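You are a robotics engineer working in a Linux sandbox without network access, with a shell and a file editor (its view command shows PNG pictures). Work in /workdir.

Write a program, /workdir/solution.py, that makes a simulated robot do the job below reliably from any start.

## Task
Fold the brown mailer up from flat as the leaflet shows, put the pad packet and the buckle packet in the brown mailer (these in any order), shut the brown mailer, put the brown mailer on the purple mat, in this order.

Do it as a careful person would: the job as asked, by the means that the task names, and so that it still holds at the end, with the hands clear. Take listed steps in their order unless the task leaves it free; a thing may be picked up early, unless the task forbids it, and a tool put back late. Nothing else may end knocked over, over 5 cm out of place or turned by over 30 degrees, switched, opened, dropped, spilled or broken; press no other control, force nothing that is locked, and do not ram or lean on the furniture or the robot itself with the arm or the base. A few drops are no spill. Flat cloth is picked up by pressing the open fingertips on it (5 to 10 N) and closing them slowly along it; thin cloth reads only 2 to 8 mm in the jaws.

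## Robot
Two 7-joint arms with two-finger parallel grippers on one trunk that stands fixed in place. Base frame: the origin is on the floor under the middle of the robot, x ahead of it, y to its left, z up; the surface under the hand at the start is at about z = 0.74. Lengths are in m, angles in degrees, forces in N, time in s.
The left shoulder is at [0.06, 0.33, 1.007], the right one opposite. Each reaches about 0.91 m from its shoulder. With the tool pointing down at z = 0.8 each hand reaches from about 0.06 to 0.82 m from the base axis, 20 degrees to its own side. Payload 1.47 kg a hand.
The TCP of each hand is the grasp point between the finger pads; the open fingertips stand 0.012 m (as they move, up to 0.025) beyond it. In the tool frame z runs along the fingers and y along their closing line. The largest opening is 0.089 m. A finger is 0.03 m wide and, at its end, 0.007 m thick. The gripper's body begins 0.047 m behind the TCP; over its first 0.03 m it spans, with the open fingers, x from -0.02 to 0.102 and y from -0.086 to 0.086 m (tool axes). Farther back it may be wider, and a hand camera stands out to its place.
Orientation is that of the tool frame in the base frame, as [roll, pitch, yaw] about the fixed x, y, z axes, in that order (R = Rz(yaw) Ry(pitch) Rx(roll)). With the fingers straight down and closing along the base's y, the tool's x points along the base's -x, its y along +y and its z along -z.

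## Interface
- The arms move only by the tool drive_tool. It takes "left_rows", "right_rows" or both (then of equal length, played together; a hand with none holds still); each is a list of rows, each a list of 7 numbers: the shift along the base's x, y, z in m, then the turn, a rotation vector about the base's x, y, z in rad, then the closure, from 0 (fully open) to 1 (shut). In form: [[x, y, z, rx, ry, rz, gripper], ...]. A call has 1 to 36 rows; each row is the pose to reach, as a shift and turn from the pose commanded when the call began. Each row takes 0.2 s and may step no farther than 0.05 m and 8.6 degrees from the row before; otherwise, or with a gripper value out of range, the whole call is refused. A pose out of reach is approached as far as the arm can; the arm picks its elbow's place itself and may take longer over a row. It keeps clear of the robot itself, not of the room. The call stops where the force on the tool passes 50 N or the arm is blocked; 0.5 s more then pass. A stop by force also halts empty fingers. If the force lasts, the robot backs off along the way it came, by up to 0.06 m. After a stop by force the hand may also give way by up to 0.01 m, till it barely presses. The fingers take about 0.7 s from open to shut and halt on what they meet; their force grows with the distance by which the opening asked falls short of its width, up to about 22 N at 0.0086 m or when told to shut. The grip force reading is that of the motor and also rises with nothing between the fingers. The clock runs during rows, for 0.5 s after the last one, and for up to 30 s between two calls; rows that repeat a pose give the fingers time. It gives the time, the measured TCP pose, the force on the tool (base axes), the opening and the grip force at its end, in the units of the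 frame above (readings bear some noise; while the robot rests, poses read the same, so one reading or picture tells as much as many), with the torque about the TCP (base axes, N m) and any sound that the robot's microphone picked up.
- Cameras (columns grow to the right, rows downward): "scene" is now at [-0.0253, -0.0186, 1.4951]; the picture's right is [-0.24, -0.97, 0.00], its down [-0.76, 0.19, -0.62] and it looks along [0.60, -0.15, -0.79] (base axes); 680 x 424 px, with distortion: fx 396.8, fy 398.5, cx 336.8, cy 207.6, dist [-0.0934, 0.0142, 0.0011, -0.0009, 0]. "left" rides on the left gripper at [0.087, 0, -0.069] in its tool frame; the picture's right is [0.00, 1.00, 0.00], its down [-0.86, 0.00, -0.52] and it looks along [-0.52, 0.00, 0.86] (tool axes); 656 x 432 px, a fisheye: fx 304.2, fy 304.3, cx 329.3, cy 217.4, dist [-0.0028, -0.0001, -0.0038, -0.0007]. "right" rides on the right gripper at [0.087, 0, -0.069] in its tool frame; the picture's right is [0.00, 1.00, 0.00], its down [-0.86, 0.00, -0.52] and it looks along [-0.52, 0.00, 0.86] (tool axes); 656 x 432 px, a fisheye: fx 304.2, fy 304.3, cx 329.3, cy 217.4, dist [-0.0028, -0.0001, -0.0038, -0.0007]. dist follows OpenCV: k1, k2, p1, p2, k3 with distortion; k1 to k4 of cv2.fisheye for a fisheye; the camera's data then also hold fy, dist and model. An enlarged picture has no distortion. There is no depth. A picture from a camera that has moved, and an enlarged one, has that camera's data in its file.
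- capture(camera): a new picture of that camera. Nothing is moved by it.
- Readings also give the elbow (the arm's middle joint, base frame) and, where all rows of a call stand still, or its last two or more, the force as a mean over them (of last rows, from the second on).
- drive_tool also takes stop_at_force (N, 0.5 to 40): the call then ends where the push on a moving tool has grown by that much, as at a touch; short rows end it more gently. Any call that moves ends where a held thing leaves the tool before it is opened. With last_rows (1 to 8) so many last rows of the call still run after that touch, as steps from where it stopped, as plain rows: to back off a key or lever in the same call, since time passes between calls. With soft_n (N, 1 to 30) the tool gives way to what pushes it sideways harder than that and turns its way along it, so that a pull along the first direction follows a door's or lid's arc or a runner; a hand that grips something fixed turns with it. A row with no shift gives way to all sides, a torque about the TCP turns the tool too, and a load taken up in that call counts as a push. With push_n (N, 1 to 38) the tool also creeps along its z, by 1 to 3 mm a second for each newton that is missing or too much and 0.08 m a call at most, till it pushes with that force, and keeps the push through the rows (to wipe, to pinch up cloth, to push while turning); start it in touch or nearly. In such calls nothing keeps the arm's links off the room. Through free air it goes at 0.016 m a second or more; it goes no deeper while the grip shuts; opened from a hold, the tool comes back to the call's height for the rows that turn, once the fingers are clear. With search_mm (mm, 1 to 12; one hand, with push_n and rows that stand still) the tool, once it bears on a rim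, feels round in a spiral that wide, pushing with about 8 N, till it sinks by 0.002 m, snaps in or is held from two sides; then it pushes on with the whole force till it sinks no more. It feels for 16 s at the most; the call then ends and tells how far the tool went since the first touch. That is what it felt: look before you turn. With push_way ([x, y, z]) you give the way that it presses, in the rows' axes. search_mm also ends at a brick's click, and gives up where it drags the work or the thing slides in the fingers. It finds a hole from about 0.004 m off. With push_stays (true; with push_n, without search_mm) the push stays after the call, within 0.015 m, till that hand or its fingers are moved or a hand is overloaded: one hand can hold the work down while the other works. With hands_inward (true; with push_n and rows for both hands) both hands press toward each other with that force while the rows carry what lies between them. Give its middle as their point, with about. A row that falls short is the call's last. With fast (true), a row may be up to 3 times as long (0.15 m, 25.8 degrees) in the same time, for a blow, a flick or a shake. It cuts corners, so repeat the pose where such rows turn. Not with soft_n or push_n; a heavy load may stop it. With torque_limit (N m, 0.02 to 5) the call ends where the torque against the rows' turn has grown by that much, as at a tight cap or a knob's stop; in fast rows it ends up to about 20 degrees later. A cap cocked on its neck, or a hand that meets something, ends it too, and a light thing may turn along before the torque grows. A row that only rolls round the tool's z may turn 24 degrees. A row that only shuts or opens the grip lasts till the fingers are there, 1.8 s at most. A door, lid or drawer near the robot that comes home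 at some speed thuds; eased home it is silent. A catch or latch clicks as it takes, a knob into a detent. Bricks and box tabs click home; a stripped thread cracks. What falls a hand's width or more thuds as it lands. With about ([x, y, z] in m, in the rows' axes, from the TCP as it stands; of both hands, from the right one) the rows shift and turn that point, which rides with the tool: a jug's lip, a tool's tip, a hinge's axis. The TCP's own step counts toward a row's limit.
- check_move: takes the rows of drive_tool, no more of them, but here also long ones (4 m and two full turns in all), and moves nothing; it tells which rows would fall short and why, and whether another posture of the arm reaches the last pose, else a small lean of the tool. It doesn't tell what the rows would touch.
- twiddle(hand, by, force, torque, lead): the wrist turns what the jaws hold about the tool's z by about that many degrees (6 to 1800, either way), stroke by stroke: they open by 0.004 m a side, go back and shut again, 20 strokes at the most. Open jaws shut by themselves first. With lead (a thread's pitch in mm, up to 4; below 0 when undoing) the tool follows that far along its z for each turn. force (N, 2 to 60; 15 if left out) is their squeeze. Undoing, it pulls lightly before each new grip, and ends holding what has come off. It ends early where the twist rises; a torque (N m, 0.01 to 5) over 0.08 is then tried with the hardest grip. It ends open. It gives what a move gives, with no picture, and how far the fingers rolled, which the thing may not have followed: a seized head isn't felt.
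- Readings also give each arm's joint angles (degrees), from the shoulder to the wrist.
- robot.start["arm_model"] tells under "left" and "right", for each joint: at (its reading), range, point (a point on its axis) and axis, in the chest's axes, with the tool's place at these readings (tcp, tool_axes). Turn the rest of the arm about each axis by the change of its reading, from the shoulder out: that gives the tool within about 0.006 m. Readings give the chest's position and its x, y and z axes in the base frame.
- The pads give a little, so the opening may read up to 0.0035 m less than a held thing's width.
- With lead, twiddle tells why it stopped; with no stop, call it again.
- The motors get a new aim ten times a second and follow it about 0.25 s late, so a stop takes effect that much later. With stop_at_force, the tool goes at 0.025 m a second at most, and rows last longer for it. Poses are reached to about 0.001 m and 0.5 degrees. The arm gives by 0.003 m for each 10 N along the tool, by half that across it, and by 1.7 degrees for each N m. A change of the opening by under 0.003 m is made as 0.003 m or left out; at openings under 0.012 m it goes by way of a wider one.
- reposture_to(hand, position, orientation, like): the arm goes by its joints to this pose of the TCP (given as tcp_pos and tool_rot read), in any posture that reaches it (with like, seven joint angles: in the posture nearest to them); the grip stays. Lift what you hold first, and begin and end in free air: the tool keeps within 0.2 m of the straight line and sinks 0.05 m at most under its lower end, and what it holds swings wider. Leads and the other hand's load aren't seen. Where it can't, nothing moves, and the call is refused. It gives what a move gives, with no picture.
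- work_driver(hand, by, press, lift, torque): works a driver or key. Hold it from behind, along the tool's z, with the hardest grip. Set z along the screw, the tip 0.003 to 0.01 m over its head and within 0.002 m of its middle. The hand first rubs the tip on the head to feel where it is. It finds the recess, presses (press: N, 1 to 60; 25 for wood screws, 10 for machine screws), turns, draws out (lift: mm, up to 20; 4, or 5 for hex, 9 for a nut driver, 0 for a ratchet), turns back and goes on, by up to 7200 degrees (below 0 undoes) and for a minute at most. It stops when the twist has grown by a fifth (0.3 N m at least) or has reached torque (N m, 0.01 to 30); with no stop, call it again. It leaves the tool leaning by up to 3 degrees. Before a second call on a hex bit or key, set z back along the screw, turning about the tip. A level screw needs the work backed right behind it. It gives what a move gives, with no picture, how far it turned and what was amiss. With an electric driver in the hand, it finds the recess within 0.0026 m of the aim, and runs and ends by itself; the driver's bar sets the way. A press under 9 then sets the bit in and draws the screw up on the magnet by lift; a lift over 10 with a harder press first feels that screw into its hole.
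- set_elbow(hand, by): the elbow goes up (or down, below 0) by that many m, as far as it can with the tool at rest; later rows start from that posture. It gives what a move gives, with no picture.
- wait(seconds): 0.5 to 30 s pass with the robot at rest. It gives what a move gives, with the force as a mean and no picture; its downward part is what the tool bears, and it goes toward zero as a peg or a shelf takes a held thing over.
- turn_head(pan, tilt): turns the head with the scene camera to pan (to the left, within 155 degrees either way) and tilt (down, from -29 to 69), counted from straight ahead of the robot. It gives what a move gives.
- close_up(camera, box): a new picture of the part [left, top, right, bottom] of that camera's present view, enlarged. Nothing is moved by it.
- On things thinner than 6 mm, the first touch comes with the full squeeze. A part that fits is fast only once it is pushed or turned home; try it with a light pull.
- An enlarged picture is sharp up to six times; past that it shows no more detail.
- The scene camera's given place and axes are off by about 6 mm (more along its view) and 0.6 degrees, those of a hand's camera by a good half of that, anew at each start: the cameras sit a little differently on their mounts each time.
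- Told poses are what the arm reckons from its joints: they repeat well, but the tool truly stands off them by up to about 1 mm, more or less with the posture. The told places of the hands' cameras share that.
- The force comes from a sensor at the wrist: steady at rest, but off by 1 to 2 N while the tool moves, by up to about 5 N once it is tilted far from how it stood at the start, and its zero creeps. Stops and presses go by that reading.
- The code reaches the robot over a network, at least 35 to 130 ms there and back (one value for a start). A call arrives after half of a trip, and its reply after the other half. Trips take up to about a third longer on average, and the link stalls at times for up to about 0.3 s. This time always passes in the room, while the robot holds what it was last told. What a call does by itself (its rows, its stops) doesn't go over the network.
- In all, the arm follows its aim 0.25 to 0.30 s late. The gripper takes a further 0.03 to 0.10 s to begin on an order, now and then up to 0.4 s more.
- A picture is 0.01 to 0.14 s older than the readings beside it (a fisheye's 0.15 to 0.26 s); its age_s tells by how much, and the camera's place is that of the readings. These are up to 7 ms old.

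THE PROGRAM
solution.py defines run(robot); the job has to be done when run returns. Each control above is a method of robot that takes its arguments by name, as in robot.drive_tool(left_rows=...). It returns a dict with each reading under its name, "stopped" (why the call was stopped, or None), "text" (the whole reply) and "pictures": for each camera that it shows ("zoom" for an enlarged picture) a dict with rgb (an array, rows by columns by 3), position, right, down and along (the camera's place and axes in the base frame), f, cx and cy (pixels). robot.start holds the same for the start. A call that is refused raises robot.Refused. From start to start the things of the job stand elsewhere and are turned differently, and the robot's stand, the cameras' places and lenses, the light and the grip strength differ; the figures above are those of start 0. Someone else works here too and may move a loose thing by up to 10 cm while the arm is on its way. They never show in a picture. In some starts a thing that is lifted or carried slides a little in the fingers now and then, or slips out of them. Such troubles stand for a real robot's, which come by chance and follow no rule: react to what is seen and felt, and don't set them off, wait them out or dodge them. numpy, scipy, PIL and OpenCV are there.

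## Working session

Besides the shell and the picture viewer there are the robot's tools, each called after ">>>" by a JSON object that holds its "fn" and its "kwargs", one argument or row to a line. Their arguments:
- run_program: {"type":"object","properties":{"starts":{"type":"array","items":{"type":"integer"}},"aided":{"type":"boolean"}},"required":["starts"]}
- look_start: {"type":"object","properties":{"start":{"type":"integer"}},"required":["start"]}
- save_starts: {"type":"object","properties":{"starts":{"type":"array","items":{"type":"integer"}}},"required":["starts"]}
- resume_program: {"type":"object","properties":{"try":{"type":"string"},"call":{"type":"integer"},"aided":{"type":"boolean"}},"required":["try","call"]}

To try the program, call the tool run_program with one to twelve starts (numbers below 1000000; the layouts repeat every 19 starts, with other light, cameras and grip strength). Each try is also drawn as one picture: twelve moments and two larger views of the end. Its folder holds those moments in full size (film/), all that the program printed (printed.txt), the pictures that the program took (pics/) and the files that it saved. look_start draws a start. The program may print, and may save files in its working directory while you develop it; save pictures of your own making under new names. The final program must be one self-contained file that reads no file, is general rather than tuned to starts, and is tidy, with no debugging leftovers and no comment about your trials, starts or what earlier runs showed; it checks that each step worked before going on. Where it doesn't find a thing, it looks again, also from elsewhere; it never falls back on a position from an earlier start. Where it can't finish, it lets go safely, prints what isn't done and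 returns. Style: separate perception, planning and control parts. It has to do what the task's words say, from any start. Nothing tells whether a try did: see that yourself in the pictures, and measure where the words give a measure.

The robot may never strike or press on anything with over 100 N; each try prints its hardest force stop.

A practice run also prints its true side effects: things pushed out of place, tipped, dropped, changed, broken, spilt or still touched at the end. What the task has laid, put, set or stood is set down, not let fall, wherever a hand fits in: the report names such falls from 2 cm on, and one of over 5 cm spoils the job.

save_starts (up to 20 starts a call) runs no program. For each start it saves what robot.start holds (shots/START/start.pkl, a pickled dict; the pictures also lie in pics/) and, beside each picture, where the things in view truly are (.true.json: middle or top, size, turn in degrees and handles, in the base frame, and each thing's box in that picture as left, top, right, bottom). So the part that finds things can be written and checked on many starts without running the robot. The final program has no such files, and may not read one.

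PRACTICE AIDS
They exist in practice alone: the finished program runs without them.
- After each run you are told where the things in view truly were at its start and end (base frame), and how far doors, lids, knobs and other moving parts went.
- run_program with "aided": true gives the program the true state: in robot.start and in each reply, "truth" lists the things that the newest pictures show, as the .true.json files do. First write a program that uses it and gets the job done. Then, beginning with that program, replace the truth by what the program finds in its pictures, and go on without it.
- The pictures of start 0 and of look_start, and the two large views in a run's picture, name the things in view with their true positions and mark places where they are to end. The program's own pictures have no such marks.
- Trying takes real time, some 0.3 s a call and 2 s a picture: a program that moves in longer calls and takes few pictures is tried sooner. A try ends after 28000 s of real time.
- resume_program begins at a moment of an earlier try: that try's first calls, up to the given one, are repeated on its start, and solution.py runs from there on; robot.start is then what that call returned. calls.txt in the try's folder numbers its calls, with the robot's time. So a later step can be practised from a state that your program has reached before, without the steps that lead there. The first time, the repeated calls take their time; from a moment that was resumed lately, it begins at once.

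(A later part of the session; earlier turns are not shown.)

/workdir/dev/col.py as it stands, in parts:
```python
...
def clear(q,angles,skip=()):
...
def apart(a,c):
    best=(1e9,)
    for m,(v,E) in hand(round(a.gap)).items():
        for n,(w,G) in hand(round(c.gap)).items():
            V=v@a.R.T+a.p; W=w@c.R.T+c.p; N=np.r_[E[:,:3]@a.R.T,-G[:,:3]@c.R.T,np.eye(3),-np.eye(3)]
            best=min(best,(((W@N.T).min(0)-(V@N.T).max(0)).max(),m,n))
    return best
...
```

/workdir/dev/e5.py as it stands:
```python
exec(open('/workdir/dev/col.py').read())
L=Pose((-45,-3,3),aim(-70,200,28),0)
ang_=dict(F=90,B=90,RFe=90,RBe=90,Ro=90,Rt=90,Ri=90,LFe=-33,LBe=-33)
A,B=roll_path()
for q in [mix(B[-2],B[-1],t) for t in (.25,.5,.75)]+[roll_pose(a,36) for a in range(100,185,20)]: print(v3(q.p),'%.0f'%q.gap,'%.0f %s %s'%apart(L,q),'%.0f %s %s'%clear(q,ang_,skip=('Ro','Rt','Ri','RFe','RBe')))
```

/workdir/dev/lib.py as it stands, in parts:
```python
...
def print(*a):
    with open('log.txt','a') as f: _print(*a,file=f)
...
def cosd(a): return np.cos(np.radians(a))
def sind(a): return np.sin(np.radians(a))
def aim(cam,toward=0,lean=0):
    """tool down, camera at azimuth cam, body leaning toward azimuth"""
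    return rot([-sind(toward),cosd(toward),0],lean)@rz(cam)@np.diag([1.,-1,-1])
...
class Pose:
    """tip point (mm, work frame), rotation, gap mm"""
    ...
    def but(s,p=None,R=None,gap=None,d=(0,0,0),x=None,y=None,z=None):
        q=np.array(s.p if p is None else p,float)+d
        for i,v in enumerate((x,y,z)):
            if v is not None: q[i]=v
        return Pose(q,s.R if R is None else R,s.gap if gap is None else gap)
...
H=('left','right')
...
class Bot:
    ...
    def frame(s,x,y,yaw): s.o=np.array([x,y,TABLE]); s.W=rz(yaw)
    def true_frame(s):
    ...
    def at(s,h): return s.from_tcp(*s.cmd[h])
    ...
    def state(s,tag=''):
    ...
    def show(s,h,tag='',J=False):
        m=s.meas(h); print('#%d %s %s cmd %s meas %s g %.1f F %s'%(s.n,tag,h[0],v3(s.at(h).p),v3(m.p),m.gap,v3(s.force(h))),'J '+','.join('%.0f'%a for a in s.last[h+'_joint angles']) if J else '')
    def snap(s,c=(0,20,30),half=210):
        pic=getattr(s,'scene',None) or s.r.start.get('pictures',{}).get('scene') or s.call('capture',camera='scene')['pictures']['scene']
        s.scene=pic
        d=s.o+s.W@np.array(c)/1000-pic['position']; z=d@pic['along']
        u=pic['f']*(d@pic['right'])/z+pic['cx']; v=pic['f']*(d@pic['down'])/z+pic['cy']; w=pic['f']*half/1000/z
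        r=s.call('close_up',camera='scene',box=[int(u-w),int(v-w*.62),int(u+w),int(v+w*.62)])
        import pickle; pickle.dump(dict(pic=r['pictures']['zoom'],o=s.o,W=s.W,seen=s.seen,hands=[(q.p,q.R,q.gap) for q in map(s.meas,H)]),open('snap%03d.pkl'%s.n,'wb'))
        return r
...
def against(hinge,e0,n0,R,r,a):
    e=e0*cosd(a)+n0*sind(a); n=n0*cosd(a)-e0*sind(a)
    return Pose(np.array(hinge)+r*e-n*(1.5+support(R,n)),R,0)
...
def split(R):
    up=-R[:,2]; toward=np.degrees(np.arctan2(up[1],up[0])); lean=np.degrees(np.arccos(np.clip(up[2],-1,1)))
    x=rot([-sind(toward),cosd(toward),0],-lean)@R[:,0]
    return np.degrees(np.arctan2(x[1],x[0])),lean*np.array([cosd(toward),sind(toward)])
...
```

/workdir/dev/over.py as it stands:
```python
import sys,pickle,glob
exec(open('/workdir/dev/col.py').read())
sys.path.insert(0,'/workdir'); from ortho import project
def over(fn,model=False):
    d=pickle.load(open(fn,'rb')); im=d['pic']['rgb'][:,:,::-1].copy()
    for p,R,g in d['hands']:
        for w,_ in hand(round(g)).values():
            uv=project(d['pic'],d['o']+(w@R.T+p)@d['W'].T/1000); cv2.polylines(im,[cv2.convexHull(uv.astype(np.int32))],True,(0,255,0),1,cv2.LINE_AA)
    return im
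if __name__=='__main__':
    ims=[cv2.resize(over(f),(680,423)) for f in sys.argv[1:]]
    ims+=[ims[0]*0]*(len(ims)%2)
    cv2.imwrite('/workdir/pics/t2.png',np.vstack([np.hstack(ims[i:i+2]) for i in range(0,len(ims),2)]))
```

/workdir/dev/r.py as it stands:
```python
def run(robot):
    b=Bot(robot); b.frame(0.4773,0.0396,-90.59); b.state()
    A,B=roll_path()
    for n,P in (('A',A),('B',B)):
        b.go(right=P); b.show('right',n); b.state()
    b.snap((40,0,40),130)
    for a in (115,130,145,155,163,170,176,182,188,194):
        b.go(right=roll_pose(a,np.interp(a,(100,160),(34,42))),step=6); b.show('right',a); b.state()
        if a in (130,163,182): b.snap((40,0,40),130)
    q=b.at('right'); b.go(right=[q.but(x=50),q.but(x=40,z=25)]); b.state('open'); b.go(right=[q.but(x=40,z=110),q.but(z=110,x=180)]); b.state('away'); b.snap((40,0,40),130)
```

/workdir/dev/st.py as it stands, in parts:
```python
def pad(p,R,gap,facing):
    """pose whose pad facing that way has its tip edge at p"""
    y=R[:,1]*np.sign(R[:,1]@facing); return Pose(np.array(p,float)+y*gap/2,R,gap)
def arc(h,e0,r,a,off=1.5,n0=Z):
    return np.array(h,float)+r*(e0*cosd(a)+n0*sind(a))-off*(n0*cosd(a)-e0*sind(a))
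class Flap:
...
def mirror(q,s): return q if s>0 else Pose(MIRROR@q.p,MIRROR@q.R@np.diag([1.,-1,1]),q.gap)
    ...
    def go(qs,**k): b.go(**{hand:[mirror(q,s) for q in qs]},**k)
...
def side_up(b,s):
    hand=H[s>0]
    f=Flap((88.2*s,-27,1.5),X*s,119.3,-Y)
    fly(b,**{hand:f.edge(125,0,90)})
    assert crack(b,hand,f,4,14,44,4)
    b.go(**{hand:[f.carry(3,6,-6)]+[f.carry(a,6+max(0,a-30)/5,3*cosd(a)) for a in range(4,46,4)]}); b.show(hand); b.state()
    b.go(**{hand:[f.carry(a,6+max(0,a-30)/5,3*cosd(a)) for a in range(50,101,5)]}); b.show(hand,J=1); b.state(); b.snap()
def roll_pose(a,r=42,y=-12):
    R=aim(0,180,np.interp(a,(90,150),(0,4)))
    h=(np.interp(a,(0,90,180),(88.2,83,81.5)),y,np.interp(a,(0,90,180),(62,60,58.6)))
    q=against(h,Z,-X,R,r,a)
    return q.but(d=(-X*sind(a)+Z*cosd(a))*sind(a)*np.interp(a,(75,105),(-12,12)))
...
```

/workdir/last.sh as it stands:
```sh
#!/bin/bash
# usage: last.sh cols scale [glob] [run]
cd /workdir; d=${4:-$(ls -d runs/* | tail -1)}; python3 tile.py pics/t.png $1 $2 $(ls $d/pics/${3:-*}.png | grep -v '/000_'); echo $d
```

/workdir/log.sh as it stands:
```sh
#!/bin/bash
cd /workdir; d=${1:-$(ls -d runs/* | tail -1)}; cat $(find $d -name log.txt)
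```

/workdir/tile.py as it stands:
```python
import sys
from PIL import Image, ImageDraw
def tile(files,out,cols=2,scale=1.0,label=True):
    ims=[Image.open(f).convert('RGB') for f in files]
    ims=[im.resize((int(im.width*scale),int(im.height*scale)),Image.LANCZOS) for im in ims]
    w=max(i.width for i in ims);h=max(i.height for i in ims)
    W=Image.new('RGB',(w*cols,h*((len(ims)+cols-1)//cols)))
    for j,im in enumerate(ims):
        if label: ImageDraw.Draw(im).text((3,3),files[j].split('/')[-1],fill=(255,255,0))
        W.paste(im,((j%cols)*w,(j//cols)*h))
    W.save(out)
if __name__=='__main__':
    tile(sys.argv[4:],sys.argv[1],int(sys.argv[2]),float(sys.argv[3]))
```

View /workdir/pics/t.png

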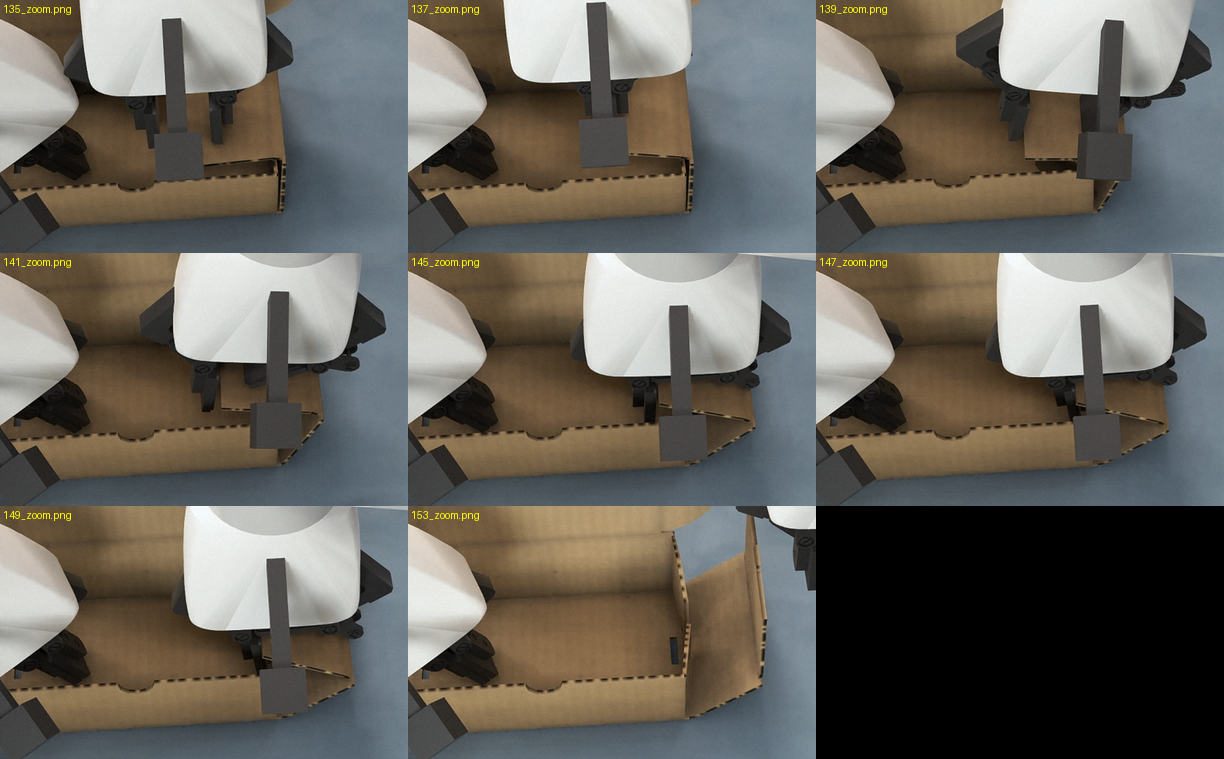

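```bash
cd /workdir/dev; python3 - <<'EOF'
s=open('st.py').read()
s=s[:s.index('def roll_pose')]
s+='''def roll_pose(a,r=42,y=-20):
    R=aim(-90,180,np.interp(a,(110,165),(0,20)))
    h=(np.interp(a,(0,90,180),(88.2,83,81.5)),y,np.interp(a,(0,90,180),(62,60,58.6)))
    p=arc(h,Z,r,a,n0=-X)
    return Pose(p-6.5*R[:,1]*np.sign(R[0,1]),R,0)
def roll_path(y=-20):
    def outer(x,z,g,l=0): return pad((x,y,z),aim(-90,0,l),g,-X)
    A=[outer(60,97,40,4),outer(52,88,32),outer(46,76,32),outer(43,64,32),outer(42,52,32)]
    B=[outer(42,52,14),outer(42,52,0),outer(42,52,0)]
    return A,B
'''
open('st.py','w').write(s)
EOF
python3 e5.py; ./mk st.py r.py
```

```text
42.0,-20.0,52.0 0 23 shell shell 12 lid plug
42.0,-20.0,52.0 0 23 shell shell 12 lid plug
42.0,-20.0,52.0 0 23 shell shell 12 lid plug
40.6,-20.0,55.1 0 24 shell shell 12 lid plug
44.1,-20.0,42.4 0 15 shell shell 12 lid plug
51.5,-20.0,31.4 0 14 shell shell 12 lid plug
61.9,-20.0,23.6 0 12 shell shell 12 lid plug
73.9,-20.0,20.4 0 20 shell shell 3 Ri link-1
```

>>> {"fn": "resume_program", "kwargs": {
  "try": "030_start10",
  "call": 98,
  "aided": true
}}

```text
start 10: the program ran to its end; ended at 211 s after 20 calls; force stops 0; side effects: spares box is still touched; picture: runs/033_start10/film.png
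truly, at the start (base frame, m): brown mailer middle [0.483, 0.019, 0.741], turned -103.0 degrees; pad packet middle [0.728, 0.32, 0.748], turned -75.0 degrees; brown mailer inside top [0.486, 0.018, 0.743], turned -103.0 degrees; buckle packet middle [0.71, 0.427, 0.748], turned -177.0 degrees; purple mat top [0.57, -0.35, 0.742], turned -90.0 degrees; brown mailer right wall top middle [0.449, -0.126, 0.741], turned to -0.0 degrees (shut 90.0, open 0.0); brown mailer right outer wall middle [0.456, -0.095, 0.741], turned to -0.0 degrees (shut 90.0, open 0.0); brown mailer right inner wall middle [0.441, -0.156, 0.741], turned to -0.0 degrees (shut 90.0, open 0.0); brown mailer right front ear middle [0.382, -0.068, 0.741], turned to -0.0 degrees (shut 90.0, open 0.0); brown mailer right back ear middle [0.535, -0.104, 0.741], turned to 0.0 degrees (shut 90.0, open 0.0); brown mailer front wall middle [0.405, 0.037, 0.741], turned to 0.0 degrees (shut 90.0, open 0.0); brown mailer back wall middle [0.561, 0.0, 0.741], turned to -0.0 degrees (shut 90.0, open 0.0); brown mailer right lid wing middle [0.615, -0.113, 0.741], turned to 0.0 degrees (shut 90.0, open 0.0); lamp box middle [0.46, 0.771, 0.761], turned -3.0 degrees; brown mailer lid middle [0.637, -0.017, 0.741], turned to -0.0 degrees (shut 90.0, open 0.0); pad box middle [0.46, 0.859, 0.756], turned -2.0 degrees
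truly, at the end (base frame, m): brown mailer middle [0.479, 0.035, 0.741], turned -90.0 degrees; pad packet middle [0.728, 0.32, 0.748], turned -75.0 degrees; brown mailer inside top [0.483, 0.035, 0.743], turned -90.0 degrees; buckle packet middle [0.71, 0.427, 0.748], turned -177.0 degrees; purple mat top [0.57, -0.35, 0.742], turned -90.0 degrees; brown mailer left outer wall middle [0.48, 0.152, 0.742], turned to 0.4 degrees (shut 90.0, open 0.0); brown mailer left front ear middle [0.412, 0.139, 0.767], turned to -34.0 degrees (shut 90.0, open 0.0); brown mailer front wall middle [0.424, 0.035, 0.769], turned to 82.2 degrees (shut 90.0, open 0.0); brown mailer left back ear middle [0.548, 0.138, 0.766], turned to -32.5 degrees (shut 90.0, open 0.0); brown mailer back wall middle [0.535, 0.034, 0.77], turned to 80.5 degrees (shut 90.0, open 0.0); brown mailer left wall top middle [0.48, 0.184, 0.742], turned to -0.2 degrees (shut 90.0, open 0.0); brown mailer right inner wall middle [0.478, -0.066, 0.806], turned to 59.4 degrees (shut 90.0, open 0.0); brown mailer right wall top middle [0.478, -0.09, 0.789], turned to 40.6 degrees (shut 90.0, open 0.0); brown mailer right lid wing middle [0.547, -0.063, 0.847], turned to 0.4 degrees (shut 90.0, open 0.0); brown mailer left lid wing middle [0.549, 0.132, 0.847], turned to -1.0 degrees (shut 90.0, open 0.0); brown mailer left inner wall middle [0.48, 0.215, 0.742], turned to 0.1 degrees (shut 90.0, open 0.0)
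truly, parts that move: brown mailer right wall top turns from 90 (shut) to 0 (open) degrees: -0 at the start, -0 to 77.1 on the way, 40.6 at the end; brown mailer right outer wall turns from 90 (shut) to 0 (open) degrees: -0 at the start, -0 to 91.7 on the way, 86.2 at the end; brown mailer right inner wall turns from 90 (shut) to 0 (open) degrees: -0 at the start, -0 to 110.4 on the way, 59.4 at the end; brown mailer right front ear turns from 90 (shut) to 0 (open) degrees: -0 at the start, -0 to 101 on the way, 89.2 at the end; brown mailer right back ear turns from 90 (shut) to 0 (open) degrees: 0 at the start, 0 to 98.9 on the way, 88.5 at the end; brown mailer front wall turns from 90 (shut) to 0 (open) degrees: 0 at the start, 0 to 82.2 on the way, 82.2 at the end; brown mailer back wall turns from 90 (shut) to 0 (open) degrees: -0 at the start, -0 to 80.5 on the way, 80.5 at the end; brown mailer right lid wing turns from 90 (shut) to 0 (open) degrees: 0 at the start, 0 to 0.4 on the way, 0.4 at the end
```

```bash
cd /workdir; ./log.sh; ./last.sh 3 0.6 '*zoom'
```

```text
#0 : F=82 B=78 lid=1 LFe=-34 LBe=-33 RFe=94 Ro=91 Rt=16 Ri=9 | box -0.4,-0.3,1.0 yaw -91 tilt 0
#1 A r cmd 26.0,-20.0,52.0 meas 25.7,-19.6,53.2 g 31.6 F 0.9,0.3,2.8 
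#1 : RFe=101 RBe=99 Rt=70 Ri=33 | box -0.4,0.7,1.0 yaw -91 tilt 0
#2 B r cmd 42.0,-20.0,52.0 meas 40.8,-20.0,53.6 g 0.0 F -1.6,0.1,2.0 
#2 : RFe=93 RBe=88 Ro=84 Rt=77 Ri=29 | box -0.4,0.7,1.0 yaw -91 tilt 0
#5 115 r cmd 42.8,-20.0,45.6 meas 42.2,-20.1,47.3 g 0.0 F -1.2,0.6,2.8 
#5 : Rt=72 Ri=43 | box -0.4,0.7,1.0 yaw -91 tilt 0
#6 130 r cmd 45.8,-20.0,35.3 meas 45.3,-19.8,36.7 g 0.0 F -1.7,0.8,1.4 
#6 : RFe=91 Ro=86 Rt=70 Ri=59 | box -0.4,0.7,1.0 yaw -91 tilt 0
#8 145 r cmd 51.6,-20.0,25.8 meas 51.1,-19.9,27.0 g 0.0 F -2.2,0.6,0.8 
#8 : B=79 RBe=89 Ro=88 Rt=74 Ri=69 | box -0.4,0.7,1.0 yaw -91 tilt 0
#9 155 r cmd 56.9,-20.0,20.3 meas 56.0,-19.8,21.8 g 0.0 F -2.1,0.8,1.8 
#9 : RFe=90 Ri=79 | box -0.4,0.7,1.0 yaw -91 tilt 0
#10 163 r cmd 61.9,-20.0,17.0 meas 60.5,-19.5,19.0 g 0.0 F -2.1,-0.8,2.8 
#10 : Ri=88 | box -0.4,0.7,1.0 yaw -91 tilt 0
#12 170 r cmd 66.8,-20.0,15.4 meas 64.8,-19.6,16.7 g 0.0 F -3.1,0.5,1.6 
#12 : Ro=89 Rt=72 Ri=97 | box -0.4,0.7,1.0 yaw -91 tilt 0
#13 176 r cmd 71.0,-20.0,14.6 meas 67.1,-19.7,16.3 g 0.0 F -5.9,1.9,0.4 
#13 : Rt=72 Ri=102 | box -0.4,0.7,1.0 yaw -91 tilt 0
#14 182 r cmd 75.4,-20.0,14.4 meas 69.7,-19.8,16.8 g 0.0 F -8.3,0.3,2.6 
#14 : Rt=70 Ri=105 | box 1.6,0.7,1.0 yaw -91 tilt 0
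#16 188 r cmd 79.8,-20.0,14.6 meas 73.5,-19.9,17.2 g 0.0 F -8.9,0.7,1.8 
#16 : Ri=108 | box 4.6,0.7,1.0 yaw -91 tilt 0
#17 194 r cmd 84.1,-20.0,15.3 meas 78.4,-20.1,17.6 g 0.0 F -8.6,0.6,0.9 
#17 : B=80 RBe=90 Ro=90 Rt=70 Ri=110 | box 7.6,0.8,1.0 yaw -91 tilt 0
#18 open: RBe=88 Ro=86 Rt=54 Ri=83 | box 4.6,1.7,1.0 yaw -90 tilt 0
#19 away: Ro=50 Rt=41 Ri=59 Lw=-1 | box 4.6,1.7,1.0 yaw -90 tilt 0
runs/033_start10
```

View /workdir/pics/t.png

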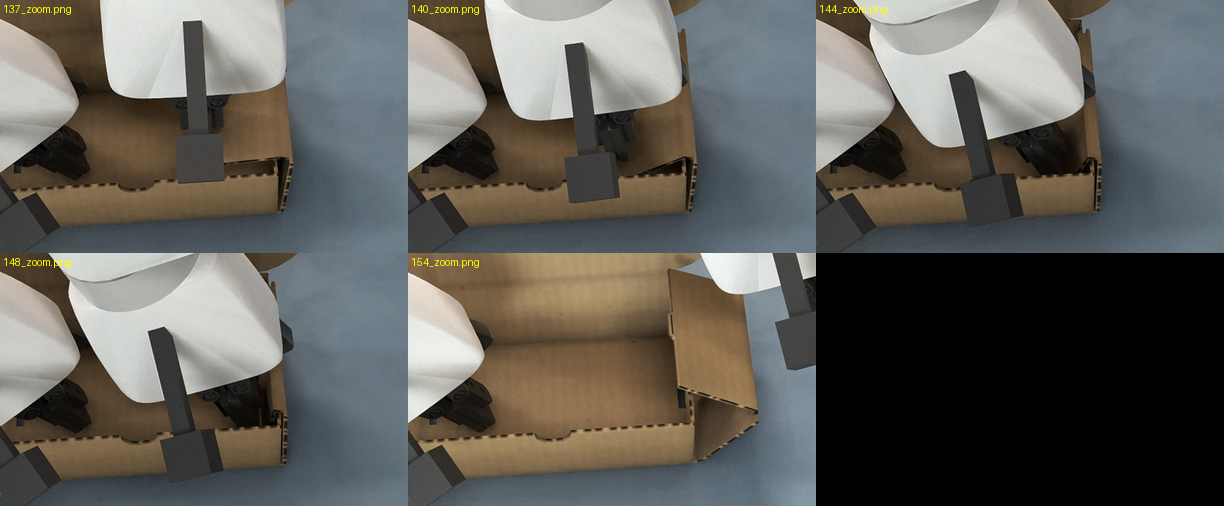

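```bash
cd /workdir/dev; python3 - <<'EOF'
s=open('st.py').read()
s=s[:s.index('def roll_pose')]
s+='''def roll_path(y=-20):
    def outer(x,z,g,l=0): return pad((x,y,z),aim(-90,0,l),g,-X)
    def inner(x,z,g,l=0): return pad((x,y,z),aim(-90,0,l),g,X)
    A=[outer(60,97,40,4),outer(52,88,32),outer(48,76,32),outer(47,64,32),outer(47,52,32)]
    A+=[outer(47,52,14),outer(47,52,0),outer(47,52,0),inner(46,48,0,-5)]
    B=[inner(46,48,g,-l) for g,l in ((3,11),(8,17),(14,22),(20,24),(26,24),(32,24),(38,24),(44,24),(50,23),(56,21),(62,19),(68,16),(72,10),(72,4),(72,-2))]
    C=[inner(46,48,g,2) for g in (64,57,51,46)]
    D=[]
    for a in range(115,181,10):
        r=np.interp(a,(110,160),(39,42)); x,z=83-r*sind(a)-1.5,60+r*cosd(a); D.append(inner(x,max(z,24),90-x))
    D+=[Pose((84.9,y,24),aim(-90),g) for g in (9,4,4,4)]
    return A,B,C,D
'''
open('st.py','w').write(s)
EOF
cat > e5.py <<'EOF'
exec(open('/workdir/dev/col.py').read())
L=Pose((-45,-3,3),aim(-70,200,28),0)
for P in roll_path(): print(min(apart(L,q) for q in P))
EOF
python3 e5.py
cat > r.py <<'EOF'
def run(robot):
    b=Bot(robot); b.frame(0.4780,0.0396,-90.59); b.state()
    A,B,C,D=roll_path()
    for n,P in (('A',A),('B',B),('C',C),('D1',D[:3]),('D2',D[3:7]),('D3',D[7:])):
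        b.go(right=P); b.show('right',n); b.state(); b.snap((40,0,40),130)
    for k in range(4):
        b.go(right=b.at('right').but(d=(0,0,-3))); b.show('right'); b.state()
    q=b.at('right').but(z=22); b.go(right=[q.but(gap=30)]*3); b.state('open'); b.go(right=[q.but(gap=30,z=90),q.but(gap=30,z=110,x=180)]); b.state('away'); b.snap((40,0,40),130)
EOF
./mk st.py r.py
```

```text
(np.float64(14.29014101273421), 'shell', 'shell')
(np.float64(0.5137791461265273), 'shell', 'link1')
(np.float64(43.65021320333428), 'shell', 'link1')
(np.float64(38.87304495932997), 'shell', 'link1')
```

>>> {"fn": "resume_program", "kwargs": {
  "try": "030_start10",
  "call": 98,
  "aided": true
}}

```text
start 10: the program ran to its end; ended at 213 s after 20 calls; force stops 0; side effects: spares box is still touched; picture: runs/034_start10/film.png
truly, at the start (base frame, m): brown mailer middle [0.483, 0.019, 0.741], turned -103.0 degrees; pad packet middle [0.728, 0.32, 0.748], turned -75.0 degrees; brown mailer inside top [0.486, 0.018, 0.743], turned -103.0 degrees; buckle packet middle [0.71, 0.427, 0.748], turned -177.0 degrees; purple mat top [0.57, -0.35, 0.742], turned -90.0 degrees; brown mailer right wall top middle [0.449, -0.126, 0.741], turned to -0.0 degrees (shut 90.0, open 0.0); brown mailer right outer wall middle [0.456, -0.095, 0.741], turned to -0.0 degrees (shut 90.0, open 0.0); brown mailer right inner wall middle [0.441, -0.156, 0.741], turned to -0.0 degrees (shut 90.0, open 0.0); brown mailer right front ear middle [0.382, -0.068, 0.741], turned to -0.0 degrees (shut 90.0, open 0.0); brown mailer right back ear middle [0.535, -0.104, 0.741], turned to 0.0 degrees (shut 90.0, open 0.0); brown mailer front wall middle [0.405, 0.037, 0.741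], turned to 0.0 degrees (shut 90.0, open 0.0); brown mailer back wall middle [0.561, 0.0, 0.741], turned to -0.0 degrees (shut 90.0, open 0.0); brown mailer right lid wing middle [0.615, -0.113, 0.741], turned to 0.0 degrees (shut 90.0, open 0.0); lamp box middle [0.46, 0.771, 0.761], turned -3.0 degrees; brown mailer lid middle [0.637, -0.017, 0.741], turned to -0.0 degrees (shut 90.0, open 0.0); pad box middle [0.46, 0.859, 0.756], turned -2.0 degrees
truly, at the end (base frame, m): brown mailer middle [0.478, 0.04, 0.741], turned -91.0 degrees; pad packet middle [0.728, 0.32, 0.748], turned -75.0 degrees; brown mailer inside top [0.482, 0.04, 0.743], turned -91.0 degrees; buckle packet middle [0.71, 0.427, 0.748], turned -177.0 degrees; purple mat top [0.57, -0.35, 0.742], turned -90.0 degrees; brown mailer left outer wall middle [0.479, 0.157, 0.742], turned to 0.1 degrees (shut 90.0, open 0.0); brown mailer front wall middle [0.422, 0.041, 0.769], turned to 82.0 degrees (shut 90.0, open 0.0); brown mailer left front ear middle [0.411, 0.144, 0.767], turned to -34.0 degrees (shut 90.0, open 0.0); brown mailer back wall middle [0.533, 0.039, 0.77], turned to 81.8 degrees (shut 90.0, open 0.0); brown mailer left back ear middle [0.546, 0.143, 0.767], turned to -32.5 degrees (shut 90.0, open 0.0); brown mailer left wall top middle [0.48, 0.189, 0.742], turned to -0.2 degrees (shut 90.0, open 0.0); brown mailer left lid wing middle [0.545, 0.137, 0.848], turned to -1.0 degrees (shut 90.0, open 0.0); brown mailer right lid wing middle [0.542, -0.059, 0.848], turned to 0.4 degrees (shut 90.0, open 0.0); brown mailer lid middle [0.544, 0.039, 0.847], turned to 0.9 degrees (shut 90.0, open 0.0); brown mailer right wall top middle [0.477, -0.045, 0.8], turned to 72.4 degrees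 (shut 90.0, open 0.0); brown mailer left inner wall middle [0.48, 0.22, 0.742], turned to 0.2 degrees (shut 90.0, open 0.0)
truly, parts that move: brown mailer right wall top turns from 90 (shut) to 0 (open) degrees: -0 at the start, -0 to 78.3 on the way, 72.4 at the end; brown mailer right outer wall turns from 90 (shut) to 0 (open) degrees: -0 at the start, -0 to 91.4 on the way, 90.1 at the end; brown mailer right inner wall turns from 90 (shut) to 0 (open) degrees: -0 at the start, -0 to 110.4 on the way, 106.6 at the end; brown mailer right front ear turns from 90 (shut) to 0 (open) degrees: -0 at the start, -0 to 99 on the way, 89.8 at the end; brown mailer right back ear turns from 90 (shut) to 0 (open) degrees: 0 at the start, 0 to 98.3 on the way, 89.6 at the end; brown mailer front wall turns from 90 (shut) to 0 (open) degrees: 0 at the start, 0 to 82 on the way, 82 at the end; brown mailer back wall turns from 90 (shut) to 0 (open) degrees: -0 at the start, -0 to 81.8 on the way, 81.8 at the end; brown mailer right lid wing turns from 90 (shut) to 0 (open) degrees: 0 at the start, 0 to 0.4 on the way, 0.4 at the end
```

```bash
cd /workdir; ./log.sh; ./last.sh 3 0.6 '*zoom'
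```

```text
#0 : F=82 B=78 lid=1 LFe=-34 LBe=-33 RFe=94 Ro=91 Rt=16 Ri=9 | box -0.4,-1.0,1.0 yaw -91 tilt 0
#1 A r cmd 46.0,-20.0,48.0 meas 45.3,-19.8,49.5 g 0.0 F -0.5,-0.1,2.8 
#1 : RFe=93 RBe=90 Ro=87 Rt=77 Ri=34 | box -0.4,-0.0,1.0 yaw -91 tilt 0
#4 B r cmd 82.0,-20.0,46.7 meas 80.8,-19.7,48.5 g 72.5 F -0.3,0.3,1.9 
#4 : B=79 Ri=32 | box -0.4,-0.0,1.0 yaw -91 tilt 0
#6 C r cmd 69.0,-20.0,47.2 meas 68.5,-19.8,48.3 g 45.6 F 0.8,0.2,1.6 
#6 : Rt=78 | box -0.4,-0.0,1.0 yaw -91 tilt 0
#8 D1 r cmd 71.4,-20.0,31.4 meas 70.6,-19.6,33.6 g 36.7 F -0.3,0.8,2.7 
#8 : B=80 RFe=99 RBe=98 Ro=91 Rt=76 Ri=57 | box -0.4,-0.0,1.0 yaw -91 tilt 0
#10 D2 r cmd 83.9,-20.0,24.0 meas 81.6,-19.2,26.5 g 15.1 F -0.6,0.8,4.7 
#10 : RFe=92 RBe=92 Ro=90 Rt=74 Ri=96 | box -0.4,-0.0,1.0 yaw -91 tilt 0
#12 D3 r cmd 84.9,-20.0,24.0 meas 84.6,-19.0,26.6 g 9.2 F 1.2,-0.2,6.0 
#12 : RFe=90 RBe=90 Rt=70 Ri=110 | box -0.4,-0.0,1.0 yaw -91 tilt 0
#14  r cmd 84.9,-20.0,21.0 meas 84.7,-19.0,26.6 g 9.2 F 3.5,-2.3,13.1 
#14 :  | box -0.4,-0.0,1.0 yaw -91 tilt 0
#15  r cmd 84.9,-20.0,18.0 meas 84.5,-19.0,26.5 g 9.2 F 5.3,-2.5,19.1 
#15 : B=81 | box -0.4,-0.0,1.0 yaw -91 tilt 0
#16  r cmd 84.9,-20.0,15.0 meas 84.3,-19.0,26.2 g 9.2 F 7.7,-4.7,25.3 
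#16 : Rt=72 Ri=109 | box -0.4,-0.0,1.0 yaw -91 tilt 0
#17  r cmd 84.9,-20.0,12.0 meas 84.3,-18.2,23.8 g 9.2 F 9.0,-5.2,26.5 
#17 : Rt=73 Ri=107 | box -0.4,-0.0,1.0 yaw -91 tilt 0
#18 open:  | box -0.4,-0.0,1.0 yaw -91 tilt 0
#19 away: Ro=89 Lw=-1 | box -0.4,-0.0,1.0 yaw -91 tilt 0
runs/034_start10
```

View /workdir/pics/t.png

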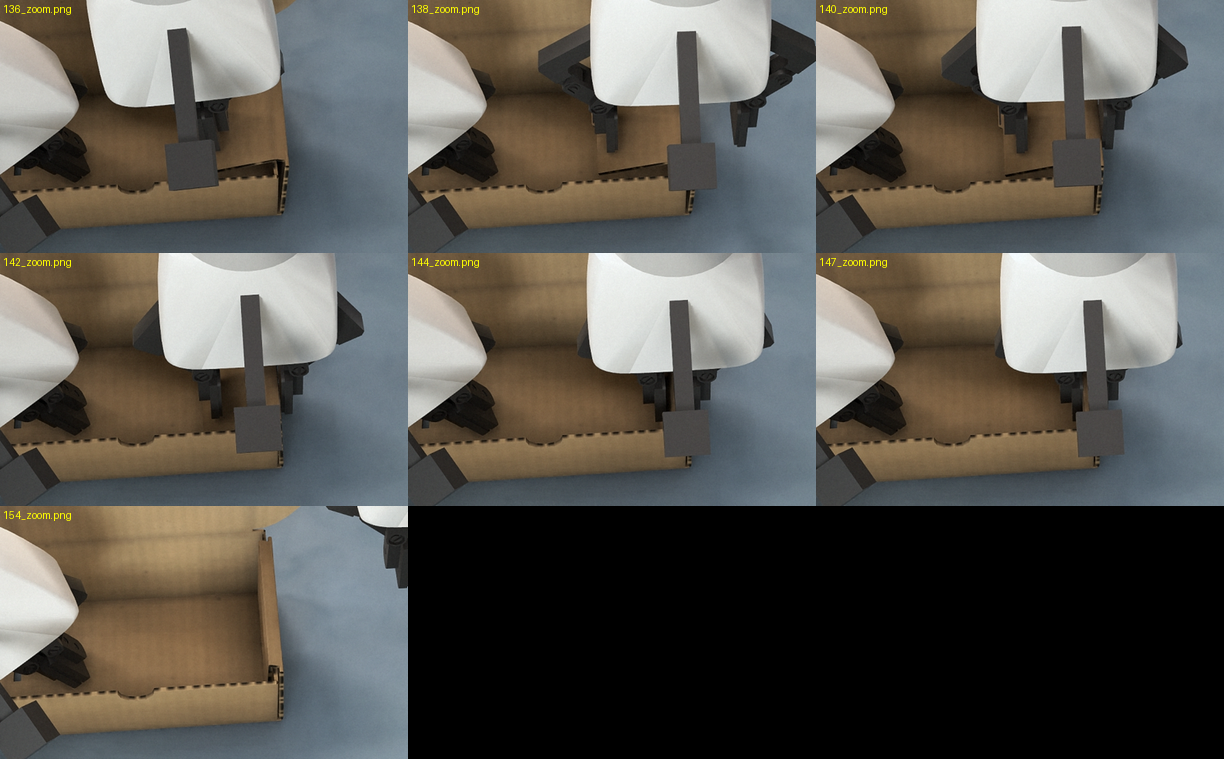

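```bash
cd /workdir/dev; cat >> st.py <<'EOF'
def nudge_poses():
    def Bk(a): return against((112,51.5,1.5),Y,Z,aim(-90,10,40),120,a)
    def Fr(a): return against((60,-51.5,1.5),-Y,Z,aim(-90,-60,20),45,a)
    return [Bk(60).but(x=165,y=0),Bk(66).but(x=165),Bk(66)],[Bk(a) for a in (76,84,90,96,96,96,88,80)]+[Bk(80).but(x=165),Bk(80).but(x=165,y=0)],[Fr(55).but(z=90),Fr(55)],[Fr(a) for a in (70,82,90,94,94,94,82,70)]+[Fr(70).but(z=90)]
def nudge(b,s):
    hand=H[s>0]
    for P in nudge_poses():
        b.go(**{hand:[mirror(q,s) for q in P[:5]]}); b.show(hand); b.state()
        if P[5:]: b.go(**{hand:[mirror(q,s) for q in P[5:]]}); b.state('rel')
def roll(b,s):
    hand=H[s>0]
    def go(qs): b.go(**{hand:[mirror(q,s) for q in qs]}); b.show(hand); b.state(); print([l for l in b.reply['text'].split('\n') if not l.startswith(('left_','right_','chest','head','truth','time'))])
    A,B,C,D=roll_path()
    go(A+B+C); go(D[:7]); go(D[7:])
    q=D[-1]; go([q.but(z=z) for z in (22,20,18,18)]); go([q])
EOF
cat > e5.py <<'EOF'
exec(open('/workdir/dev/col.py').read())
ang_=dict(F=90,B=90,RFe=90,RBe=90,LFe=-33,LBe=-33)
for P in nudge_poses(): print([ '%.0f %s %s'%clear(q,ang_) for q in P])
EOF
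python3 e5.py
cat > r.py <<'EOF'
def run(robot):
    b=Bot(robot); b.true_frame(); b.state()
    nudge(b,1); b.true_frame(); side_up(b,1); roll(b,1)
    q=b.at('right'); b.go(right=[q.but(gap=30)]*3); b.state('open'); b.go(right=[q.but(gap=30,z=90),q.but(gap=30,z=110,x=180)]); b.state('away'); b.snap((40,0,40),130)
EOF
./mk st.py r.py
```

```text
['35 Rw fing1', '45 Rw fing-1', '43 Rw fing-1']
['26 Rw fing-1', '11 Rw fing-1', '-0 Rw fing-1', '-5 Rw fing1', '-5 Rw fing1', '-5 Rw fing1', '4 Rw fing-1', '18 Rw fing-1', '26 Rw fing1', '35 Rw fing1']
['36 F fing-1', '19 F fing-1']
['12 F fing-1', '5 F fing-1', '-0 F fing1', '-3 F fing-1', '-3 F fing-1', '-3 F fing-1', '5 F fing-1', '12 F fing-1', '33 F fing-1']
```

>>> {"fn": "resume_program", "kwargs": {
  "try": "030_start10",
  "call": 86,
  "aided": true
}}

```text
start 10: the program ran to its end; ended at 222 s after 28 calls; force stops 1, the hardest at 50 N; side effects: spares box is still touched; picture: runs/035_start10/film.png
truly, at the start (base frame, m): brown mailer middle [0.483, 0.019, 0.741], turned -103.0 degrees; pad packet middle [0.728, 0.32, 0.748], turned -75.0 degrees; brown mailer inside top [0.486, 0.018, 0.743], turned -103.0 degrees; buckle packet middle [0.71, 0.427, 0.748], turned -177.0 degrees; purple mat top [0.57, -0.35, 0.742], turned -90.0 degrees; brown mailer right wall top middle [0.449, -0.126, 0.741], turned to -0.0 degrees (shut 90.0, open 0.0); brown mailer right outer wall middle [0.456, -0.095, 0.741], turned to -0.0 degrees (shut 90.0, open 0.0); brown mailer right inner wall middle [0.441, -0.156, 0.741], turned to -0.0 degrees (shut 90.0, open 0.0); brown mailer right front ear middle [0.382, -0.068, 0.741], turned to -0.0 degrees (shut 90.0, open 0.0); brown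 mailer right back ear middle [0.535, -0.104, 0.741], turned to 0.0 degrees (shut 90.0, open 0.0); brown mailer front wall middle [0.405, 0.037, 0.741], turned to 0.0 degrees (shut 90.0, open 0.0); brown mailer back wall middle [0.561, 0.0, 0.741], turned to -0.0 degrees (shut 90.0, open 0.0); brown mailer right lid wing middle [0.615, -0.113, 0.741], turned to 0.0 degrees (shut 90.0, open 0.0); lamp box middle [0.46, 0.771, 0.761], turned -3.0 degrees; brown mailer lid middle [0.637, -0.017, 0.741], turned to -0.0 degrees (shut 90.0, open 0.0); pad box middle [0.46, 0.859, 0.756], turned -2.0 degrees
truly, at the end (base frame, m): brown mailer middle [0.476, 0.061, 0.741], turned -90.0 degrees; pad packet middle [0.728, 0.32, 0.748], turned -75.0 degrees; brown mailer inside top [0.48, 0.061, 0.743], turned -90.0 degrees; buckle packet middle [0.71, 0.427, 0.748], turned -177.0 degrees; purple mat top [0.57, -0.35, 0.742], turned -90.0 degrees; brown mailer front wall middle [0.418, 0.06, 0.769], turned to 75.0 degrees (shut 90.0, open 0.0); brown mailer back wall middle [0.533, 0.061, 0.77], turned to 79.2 degrees (shut 90.0, open 0.0); brown mailer left outer wall middle [0.476, 0.178, 0.742], turned to 0.3 degrees (shut 90.0, open 0.0); brown mailer right inner wall middle [0.477, -0.082, 0.813], turned to 1.5 degrees (shut 90.0, open 0.0); brown mailer left front ear middle [0.408, 0.166, 0.765], turned to -23.9 degrees (shut 90.0, open 0.0); brown mailer left back ear middle [0.544, 0.165, 0.766], turned to -31.6 degrees (shut 90.0, open 0.0); brown mailer lid middle [0.548, 0.061, 0.847], turned to 0.3 degrees (shut 90.0, open 0.0); brown mailer left wall top middle [0.476, 0.21, 0.742], turned to -0.1 degrees (shut 90.0, open 0.0); brown mailer right wall top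 middle [0.477, -0.07, 0.785], turned to 20.5 degrees (shut 90.0, open 0.0); brown mailer right back ear middle [0.511, -0.023, 0.772], turned to 92.0 degrees (shut 90.0, open 0.0); brown mailer left lid wing middle [0.548, 0.159, 0.847], turned to -1.0 degrees (shut 90.0, open 0.0)
truly, parts that move: brown mailer right wall top turns from 90 (shut) to 0 (open) degrees: -0 at the start, -0.2 to 41.7 on the way, 20.5 at the end; brown mailer right outer wall turns from 90 (shut) to 0 (open) degrees: -0 at the start, -0 to 87.1 on the way, 54.7 at the end; brown mailer right inner wall turns from 90 (shut) to 0 (open) degrees: -0 at the start, -0 to 13.9 on the way, 1.5 at the end; brown mailer right front ear turns from 90 (shut) to 0 (open) degrees: -0 at the start, -34 to 162 on the way, 78.8 at the end; brown mailer right back ear turns from 90 (shut) to 0 (open) degrees: 0 at the start, -32.9 to 160.9 on the way, 92 at the end; brown mailer front wall turns from 90 (shut) to 0 (open) degrees: 0 at the start, 0 to 92.1 on the way, 75 at the end; brown mailer back wall turns from 90 (shut) to 0 (open) degrees: -0 at the start, -0 to 93.9 on the way, 79.2 at the end; brown mailer right lid wing turns from 90 (shut) to 0 (open) degrees: 0 at the start, 0 to 8.4 on the way, 8.4 at the end
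```

```bash
cd /workdir; ./log.sh | cut -c1-260; ./last.sh 2 0.8 '*zoom'
```

```text
frame 0.4773 0.0396 -90.59
#0 : F=82 B=78 LFe=-34 LBe=-33 RFe=93 Lw=-1 | box -0.4,-0.3,1.0 yaw -91 tilt 0
#1  r cmd 112.0,116.6,103.9 meas 112.7,117.4,103.2 g 0.0 F 0.5,1.1,0.1 
#1 : lid=1 RBe=92 | box -0.4,-0.3,1.0 yaw -91 tilt 0
#2  r cmd 112.0,55.1,122.5 meas 112.1,55.2,122.2 g 0.0 F -0.0,1.6,-0.2 
#2 : B=93 lid=3 Rw=5 | box -0.4,-0.3,1.0 yaw -91 tilt 0
#3 rel: lid=1 Rw=1 | box -0.4,-0.3,1.0 yaw -91 tilt 0
#4  r cmd 60.0,-91.5,28.5 meas 60.5,-91.7,28.0 g 0.0 F 0.3,0.4,0.7 
#4 :  | box -0.4,-0.3,1.0 yaw -91 tilt 0
#5  r cmd 60.0,-63.1,47.4 meas 60.2,-65.4,46.9 g 0.0 F -0.3,-2.3,0.3 
#5 : F=92 | box -0.4,0.7,1.0 yaw -91 tilt 0
#6 rel: F=91 | box -0.4,0.7,1.0 yaw -90 tilt 0
frame 0.4778 0.0398 -90.49
#9 edge r cmd 174.1,-27.0,2.2 meas 176.1,-25.8,4.2 g 61.2 F 3.7,-0.2,5.2 J -38,30,59,136,-39,31,-129
#10 pre: Rt=1 Ri=1 | box -0.2,0.2,1.0 yaw -91 tilt 0
#11 a 11 it 5.5 N 4.2: Ro=6 Rt=6 Ri=6 | box -0.2,0.2,1.0 yaw -91 tilt 0
#12 a 22 it 6.4 N 3.1: Ro=12 Rt=12 Ri=11 | box -0.2,0.2,1.0 yaw -91 tilt 0
#13 a 33 it 7.8 N 3.0: Ro=20 Rt=14 Ri=13 | box -0.2,0.2,1.0 yaw -91 tilt 0
#14 a 44 it 9.3 N 3.1: Ro=28 Rt=19 | box -0.2,0.2,1.0 yaw -91 tilt 0
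#15 cracked: Ro=10 Rt=6 Ri=1 | box -0.2,0.2,1.0 yaw -91 tilt 0
#16  r cmd 142.1,-27.0,78.2 meas 142.5,-27.1,78.4 g 60.7 F 1.7,-0.6,0.1 
#16 : Ro=32 Rt=15 Ri=8 | box -0.2,0.2,1.0 yaw -91 tilt 0
#17  r cmd 37.3,-27.0,103.1 meas 36.8,-28.5,102.8 g 60.7 F 1.0,-0.3,0.2 J -23,29,66,119,-28,48,-121
#17 : F=80 B=78 lid=0 Lo=1 Ro=68 Rt=13 Ri=7 Rw=8 | box -44.3,4.8,1.0 yaw -92 tilt 0
   #20 STOPPED stopped in row 12 (left hand): the force on the tool passed its limit at 50 N (the readings are from after the stop); the commanded pose is now the measured one
#20  r cmd 47.1,-19.1,52.3 meas 47.5,-19.1,50.5 g 13.9 F -0.5,2.3,2.4 
#20 : RFe=89 Ro=87 Rt=10 Ri=3 | box -41.3,2.9,2.0 yaw -91 tilt 0
["right joints allow a turn about the tool's z of: [310.0, -70.0]", 'stops so far: 1, the hardest at 50 N', 'stopped in row 12 (left hand): the force on the tool passed its limit at 50 N (the readings are from after the stop); the commanded pose is now the mea
#21  r cmd 83.9,-20.0,24.0 meas 69.3,-18.7,39.2 g 35.5 F -13.9,-0.4,24.4 
#21 : RFe=79 Ro=54 Rt=38 Ri=8 | box -37.3,2.9,6.0 yaw -90 tilt 3
["right joints allow a turn about the tool's z of: [320.0, -70.0]", 'stops so far: 1, the hardest at 50 N']
#22  r cmd 84.9,-20.0,24.0 meas 70.6,-18.2,39.0 g 35.5 F -13.5,-1.3,25.5 
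#22 :  | box -36.3,2.9,6.0 yaw -90 tilt 3
["right joints allow a turn about the tool's z of: [320.0, -70.0]", 'stops so far: 1, the hardest at 50 N']
#23  r cmd 84.9,-20.0,18.0 meas 71.4,-17.7,38.9 g 35.5 F -8.4,-4.3,38.1 
#23 :  | box -36.3,2.9,6.0 yaw -90 tilt 3
["right joints allow a turn about the tool's z of: [360.0, -70.0]", 'stops so far: 1, the hardest at 50 N']
#24  r cmd 84.9,-20.0,24.0 meas 71.6,-17.6,39.0 g 35.5 F -11.7,-0.2,25.9 
#24 :  | box -36.3,2.9,6.0 yaw -90 tilt 3
["right joints allow a turn about the tool's z of: [320.0, -70.0]", 'stops so far: 1, the hardest at 50 N']
#25 open: F=76 RFe=74 Lo=0 Ro=49 Rt=42 | box -32.3,1.9,2.0 yaw -90 tilt 1
   #26 (left the tool, row 3)
#27 away: B=79 LFe=-24 LBe=-32 Ro=44 Rt=20 Ri=2 | box -21.2,-2.0,1.0 yaw -90 tilt 0
runs/035_start10
```

View /workdir/pics/t.png

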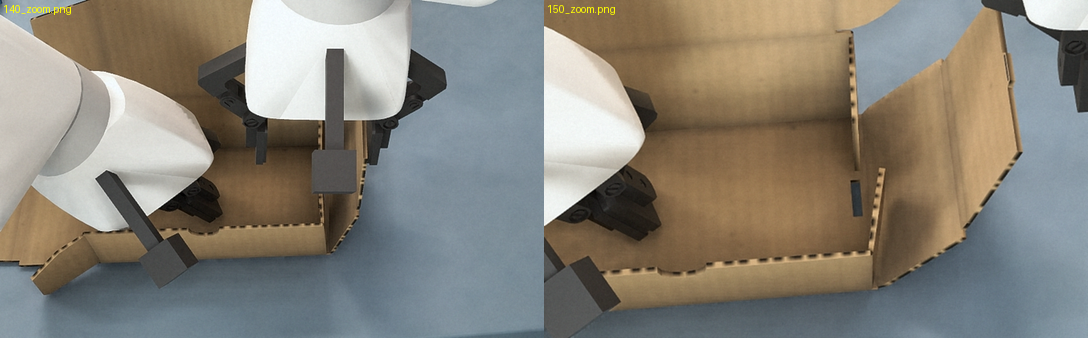

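```bash
cd /workdir; ls runs/035_start10/film; sed -n 86,108p runs/035_start10/calls.txt | tr '\n' ';'; python3 dev/over.py runs/035_start10/snap018.pkl runs/030_start10/snap030.pkl; python3 - <<'EOF'
import json
for l in open('/workdir/runs/035_start10/cal.jsonl'):
    d=json.loads(l)
    if d[0] in(15,16,17) : print(d[0],d[1],d[4:])
EOF
```

```text
00_135s.png
01_143s.png
02_150s.png
03_159s.png
04_168s.png
05_177s.png
06_177s.png
07_190s.png
08_203s.png
09_206s.png
10_219s.png
11_222s.png
86 168.4 s drive_tool;87 170.8 s drive_tool;88 172.5 s drive_tool;89 175.0 s drive_tool;90 177.3 s drive_tool;91 179.0 s drive_tool;92 180.7 s drive_tool;93 182.4 s drive_tool;94 184.0 s drive_tool;95 185.9 s drive_tool;96 190.4 s drive_tool;97 192.4 s drive_tool;98 193.9 s drive_tool;99 195.4 s drive_tool;100 196.9 s drive_tool;101 200.0 s drive_tool;102 203.1 s drive_tool;103 206.2 s drive_tool;104 206.3 s capture;105 206.4 s close_up;106 209.4 s drive_tool;107 211.7 s drive_tool;108 213.2 s drive_tool;15 left [[0.4715, 0.0944, 0.7649], [-151.4, 0.5, -160.2], [-0.7, 0.7, 17.7], [-0.13, 0.08, -0.04], [-31.4, 30.8, 51.5, 144.1, -5.9, -1.0, -142.2]]
15 right [[0.449, -0.1441, 0.7829], [172.8, -0.2, 179.7], [0.2, -0.2, 0.3], [0.01, 0.04, 0.0], [-43.8, 27.2, 64.1, 137.6, -34.0, 32.3, -133.2]]
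16 left [[0.4715, 0.0944, 0.7649], [-151.4, 0.5, -160.2], [-0.8, 0.6, 17.5], [-0.13, 0.05, -0.04], [-31.4, 30.8, 51.5, 144.1, -5.9, -1.0, -142.2]]
16 right [[0.4495, -0.1051, 0.839], [172.9, -0.2, 179.6], [-0.6, -1.7, 0.1], [0.01, 0.07, -0.03], [-47.7, 23.5, 76.0, 133.4, -25.8, 40.3, -133.3]]
17 left [[0.4742, 0.0999, 0.765], [-151.8, 0.7, -159.7], [0.7, 7.8, 18.3], [0.04, 0.02, 0.03], [-31.5, 30.3, 51.1, 144.0, -5.8, -0.7, -142.1]]
17 right [[0.4491, 0.0007, 0.8634], [173.2, -0.3, 179.7], [-0.3, -1.0, 0.2], [-0.01, 0.06, -0.02], [-23.2, 28.7, 66.3, 119.4, -28.5, 47.5, -121.0]]Traceback (most recent call last):
  File "/workdir/dev/over.py", line 11, in <module>
    ims=[cv2.resize(over(f),(680,423)) for f in sys.argv[1:]]
                    ~~~~^^^
  File "/workdir/dev/over.py", line 5, in over
    d=pickle.load(open(fn,'rb')); im=d['pic']['rgb'][:,:,::-1].copy()
                  ~~~~^^^^^^^^^
FileNotFoundError: [Errno 2] No such file or directory: 'runs/035_start10/snap018.pkl'
```

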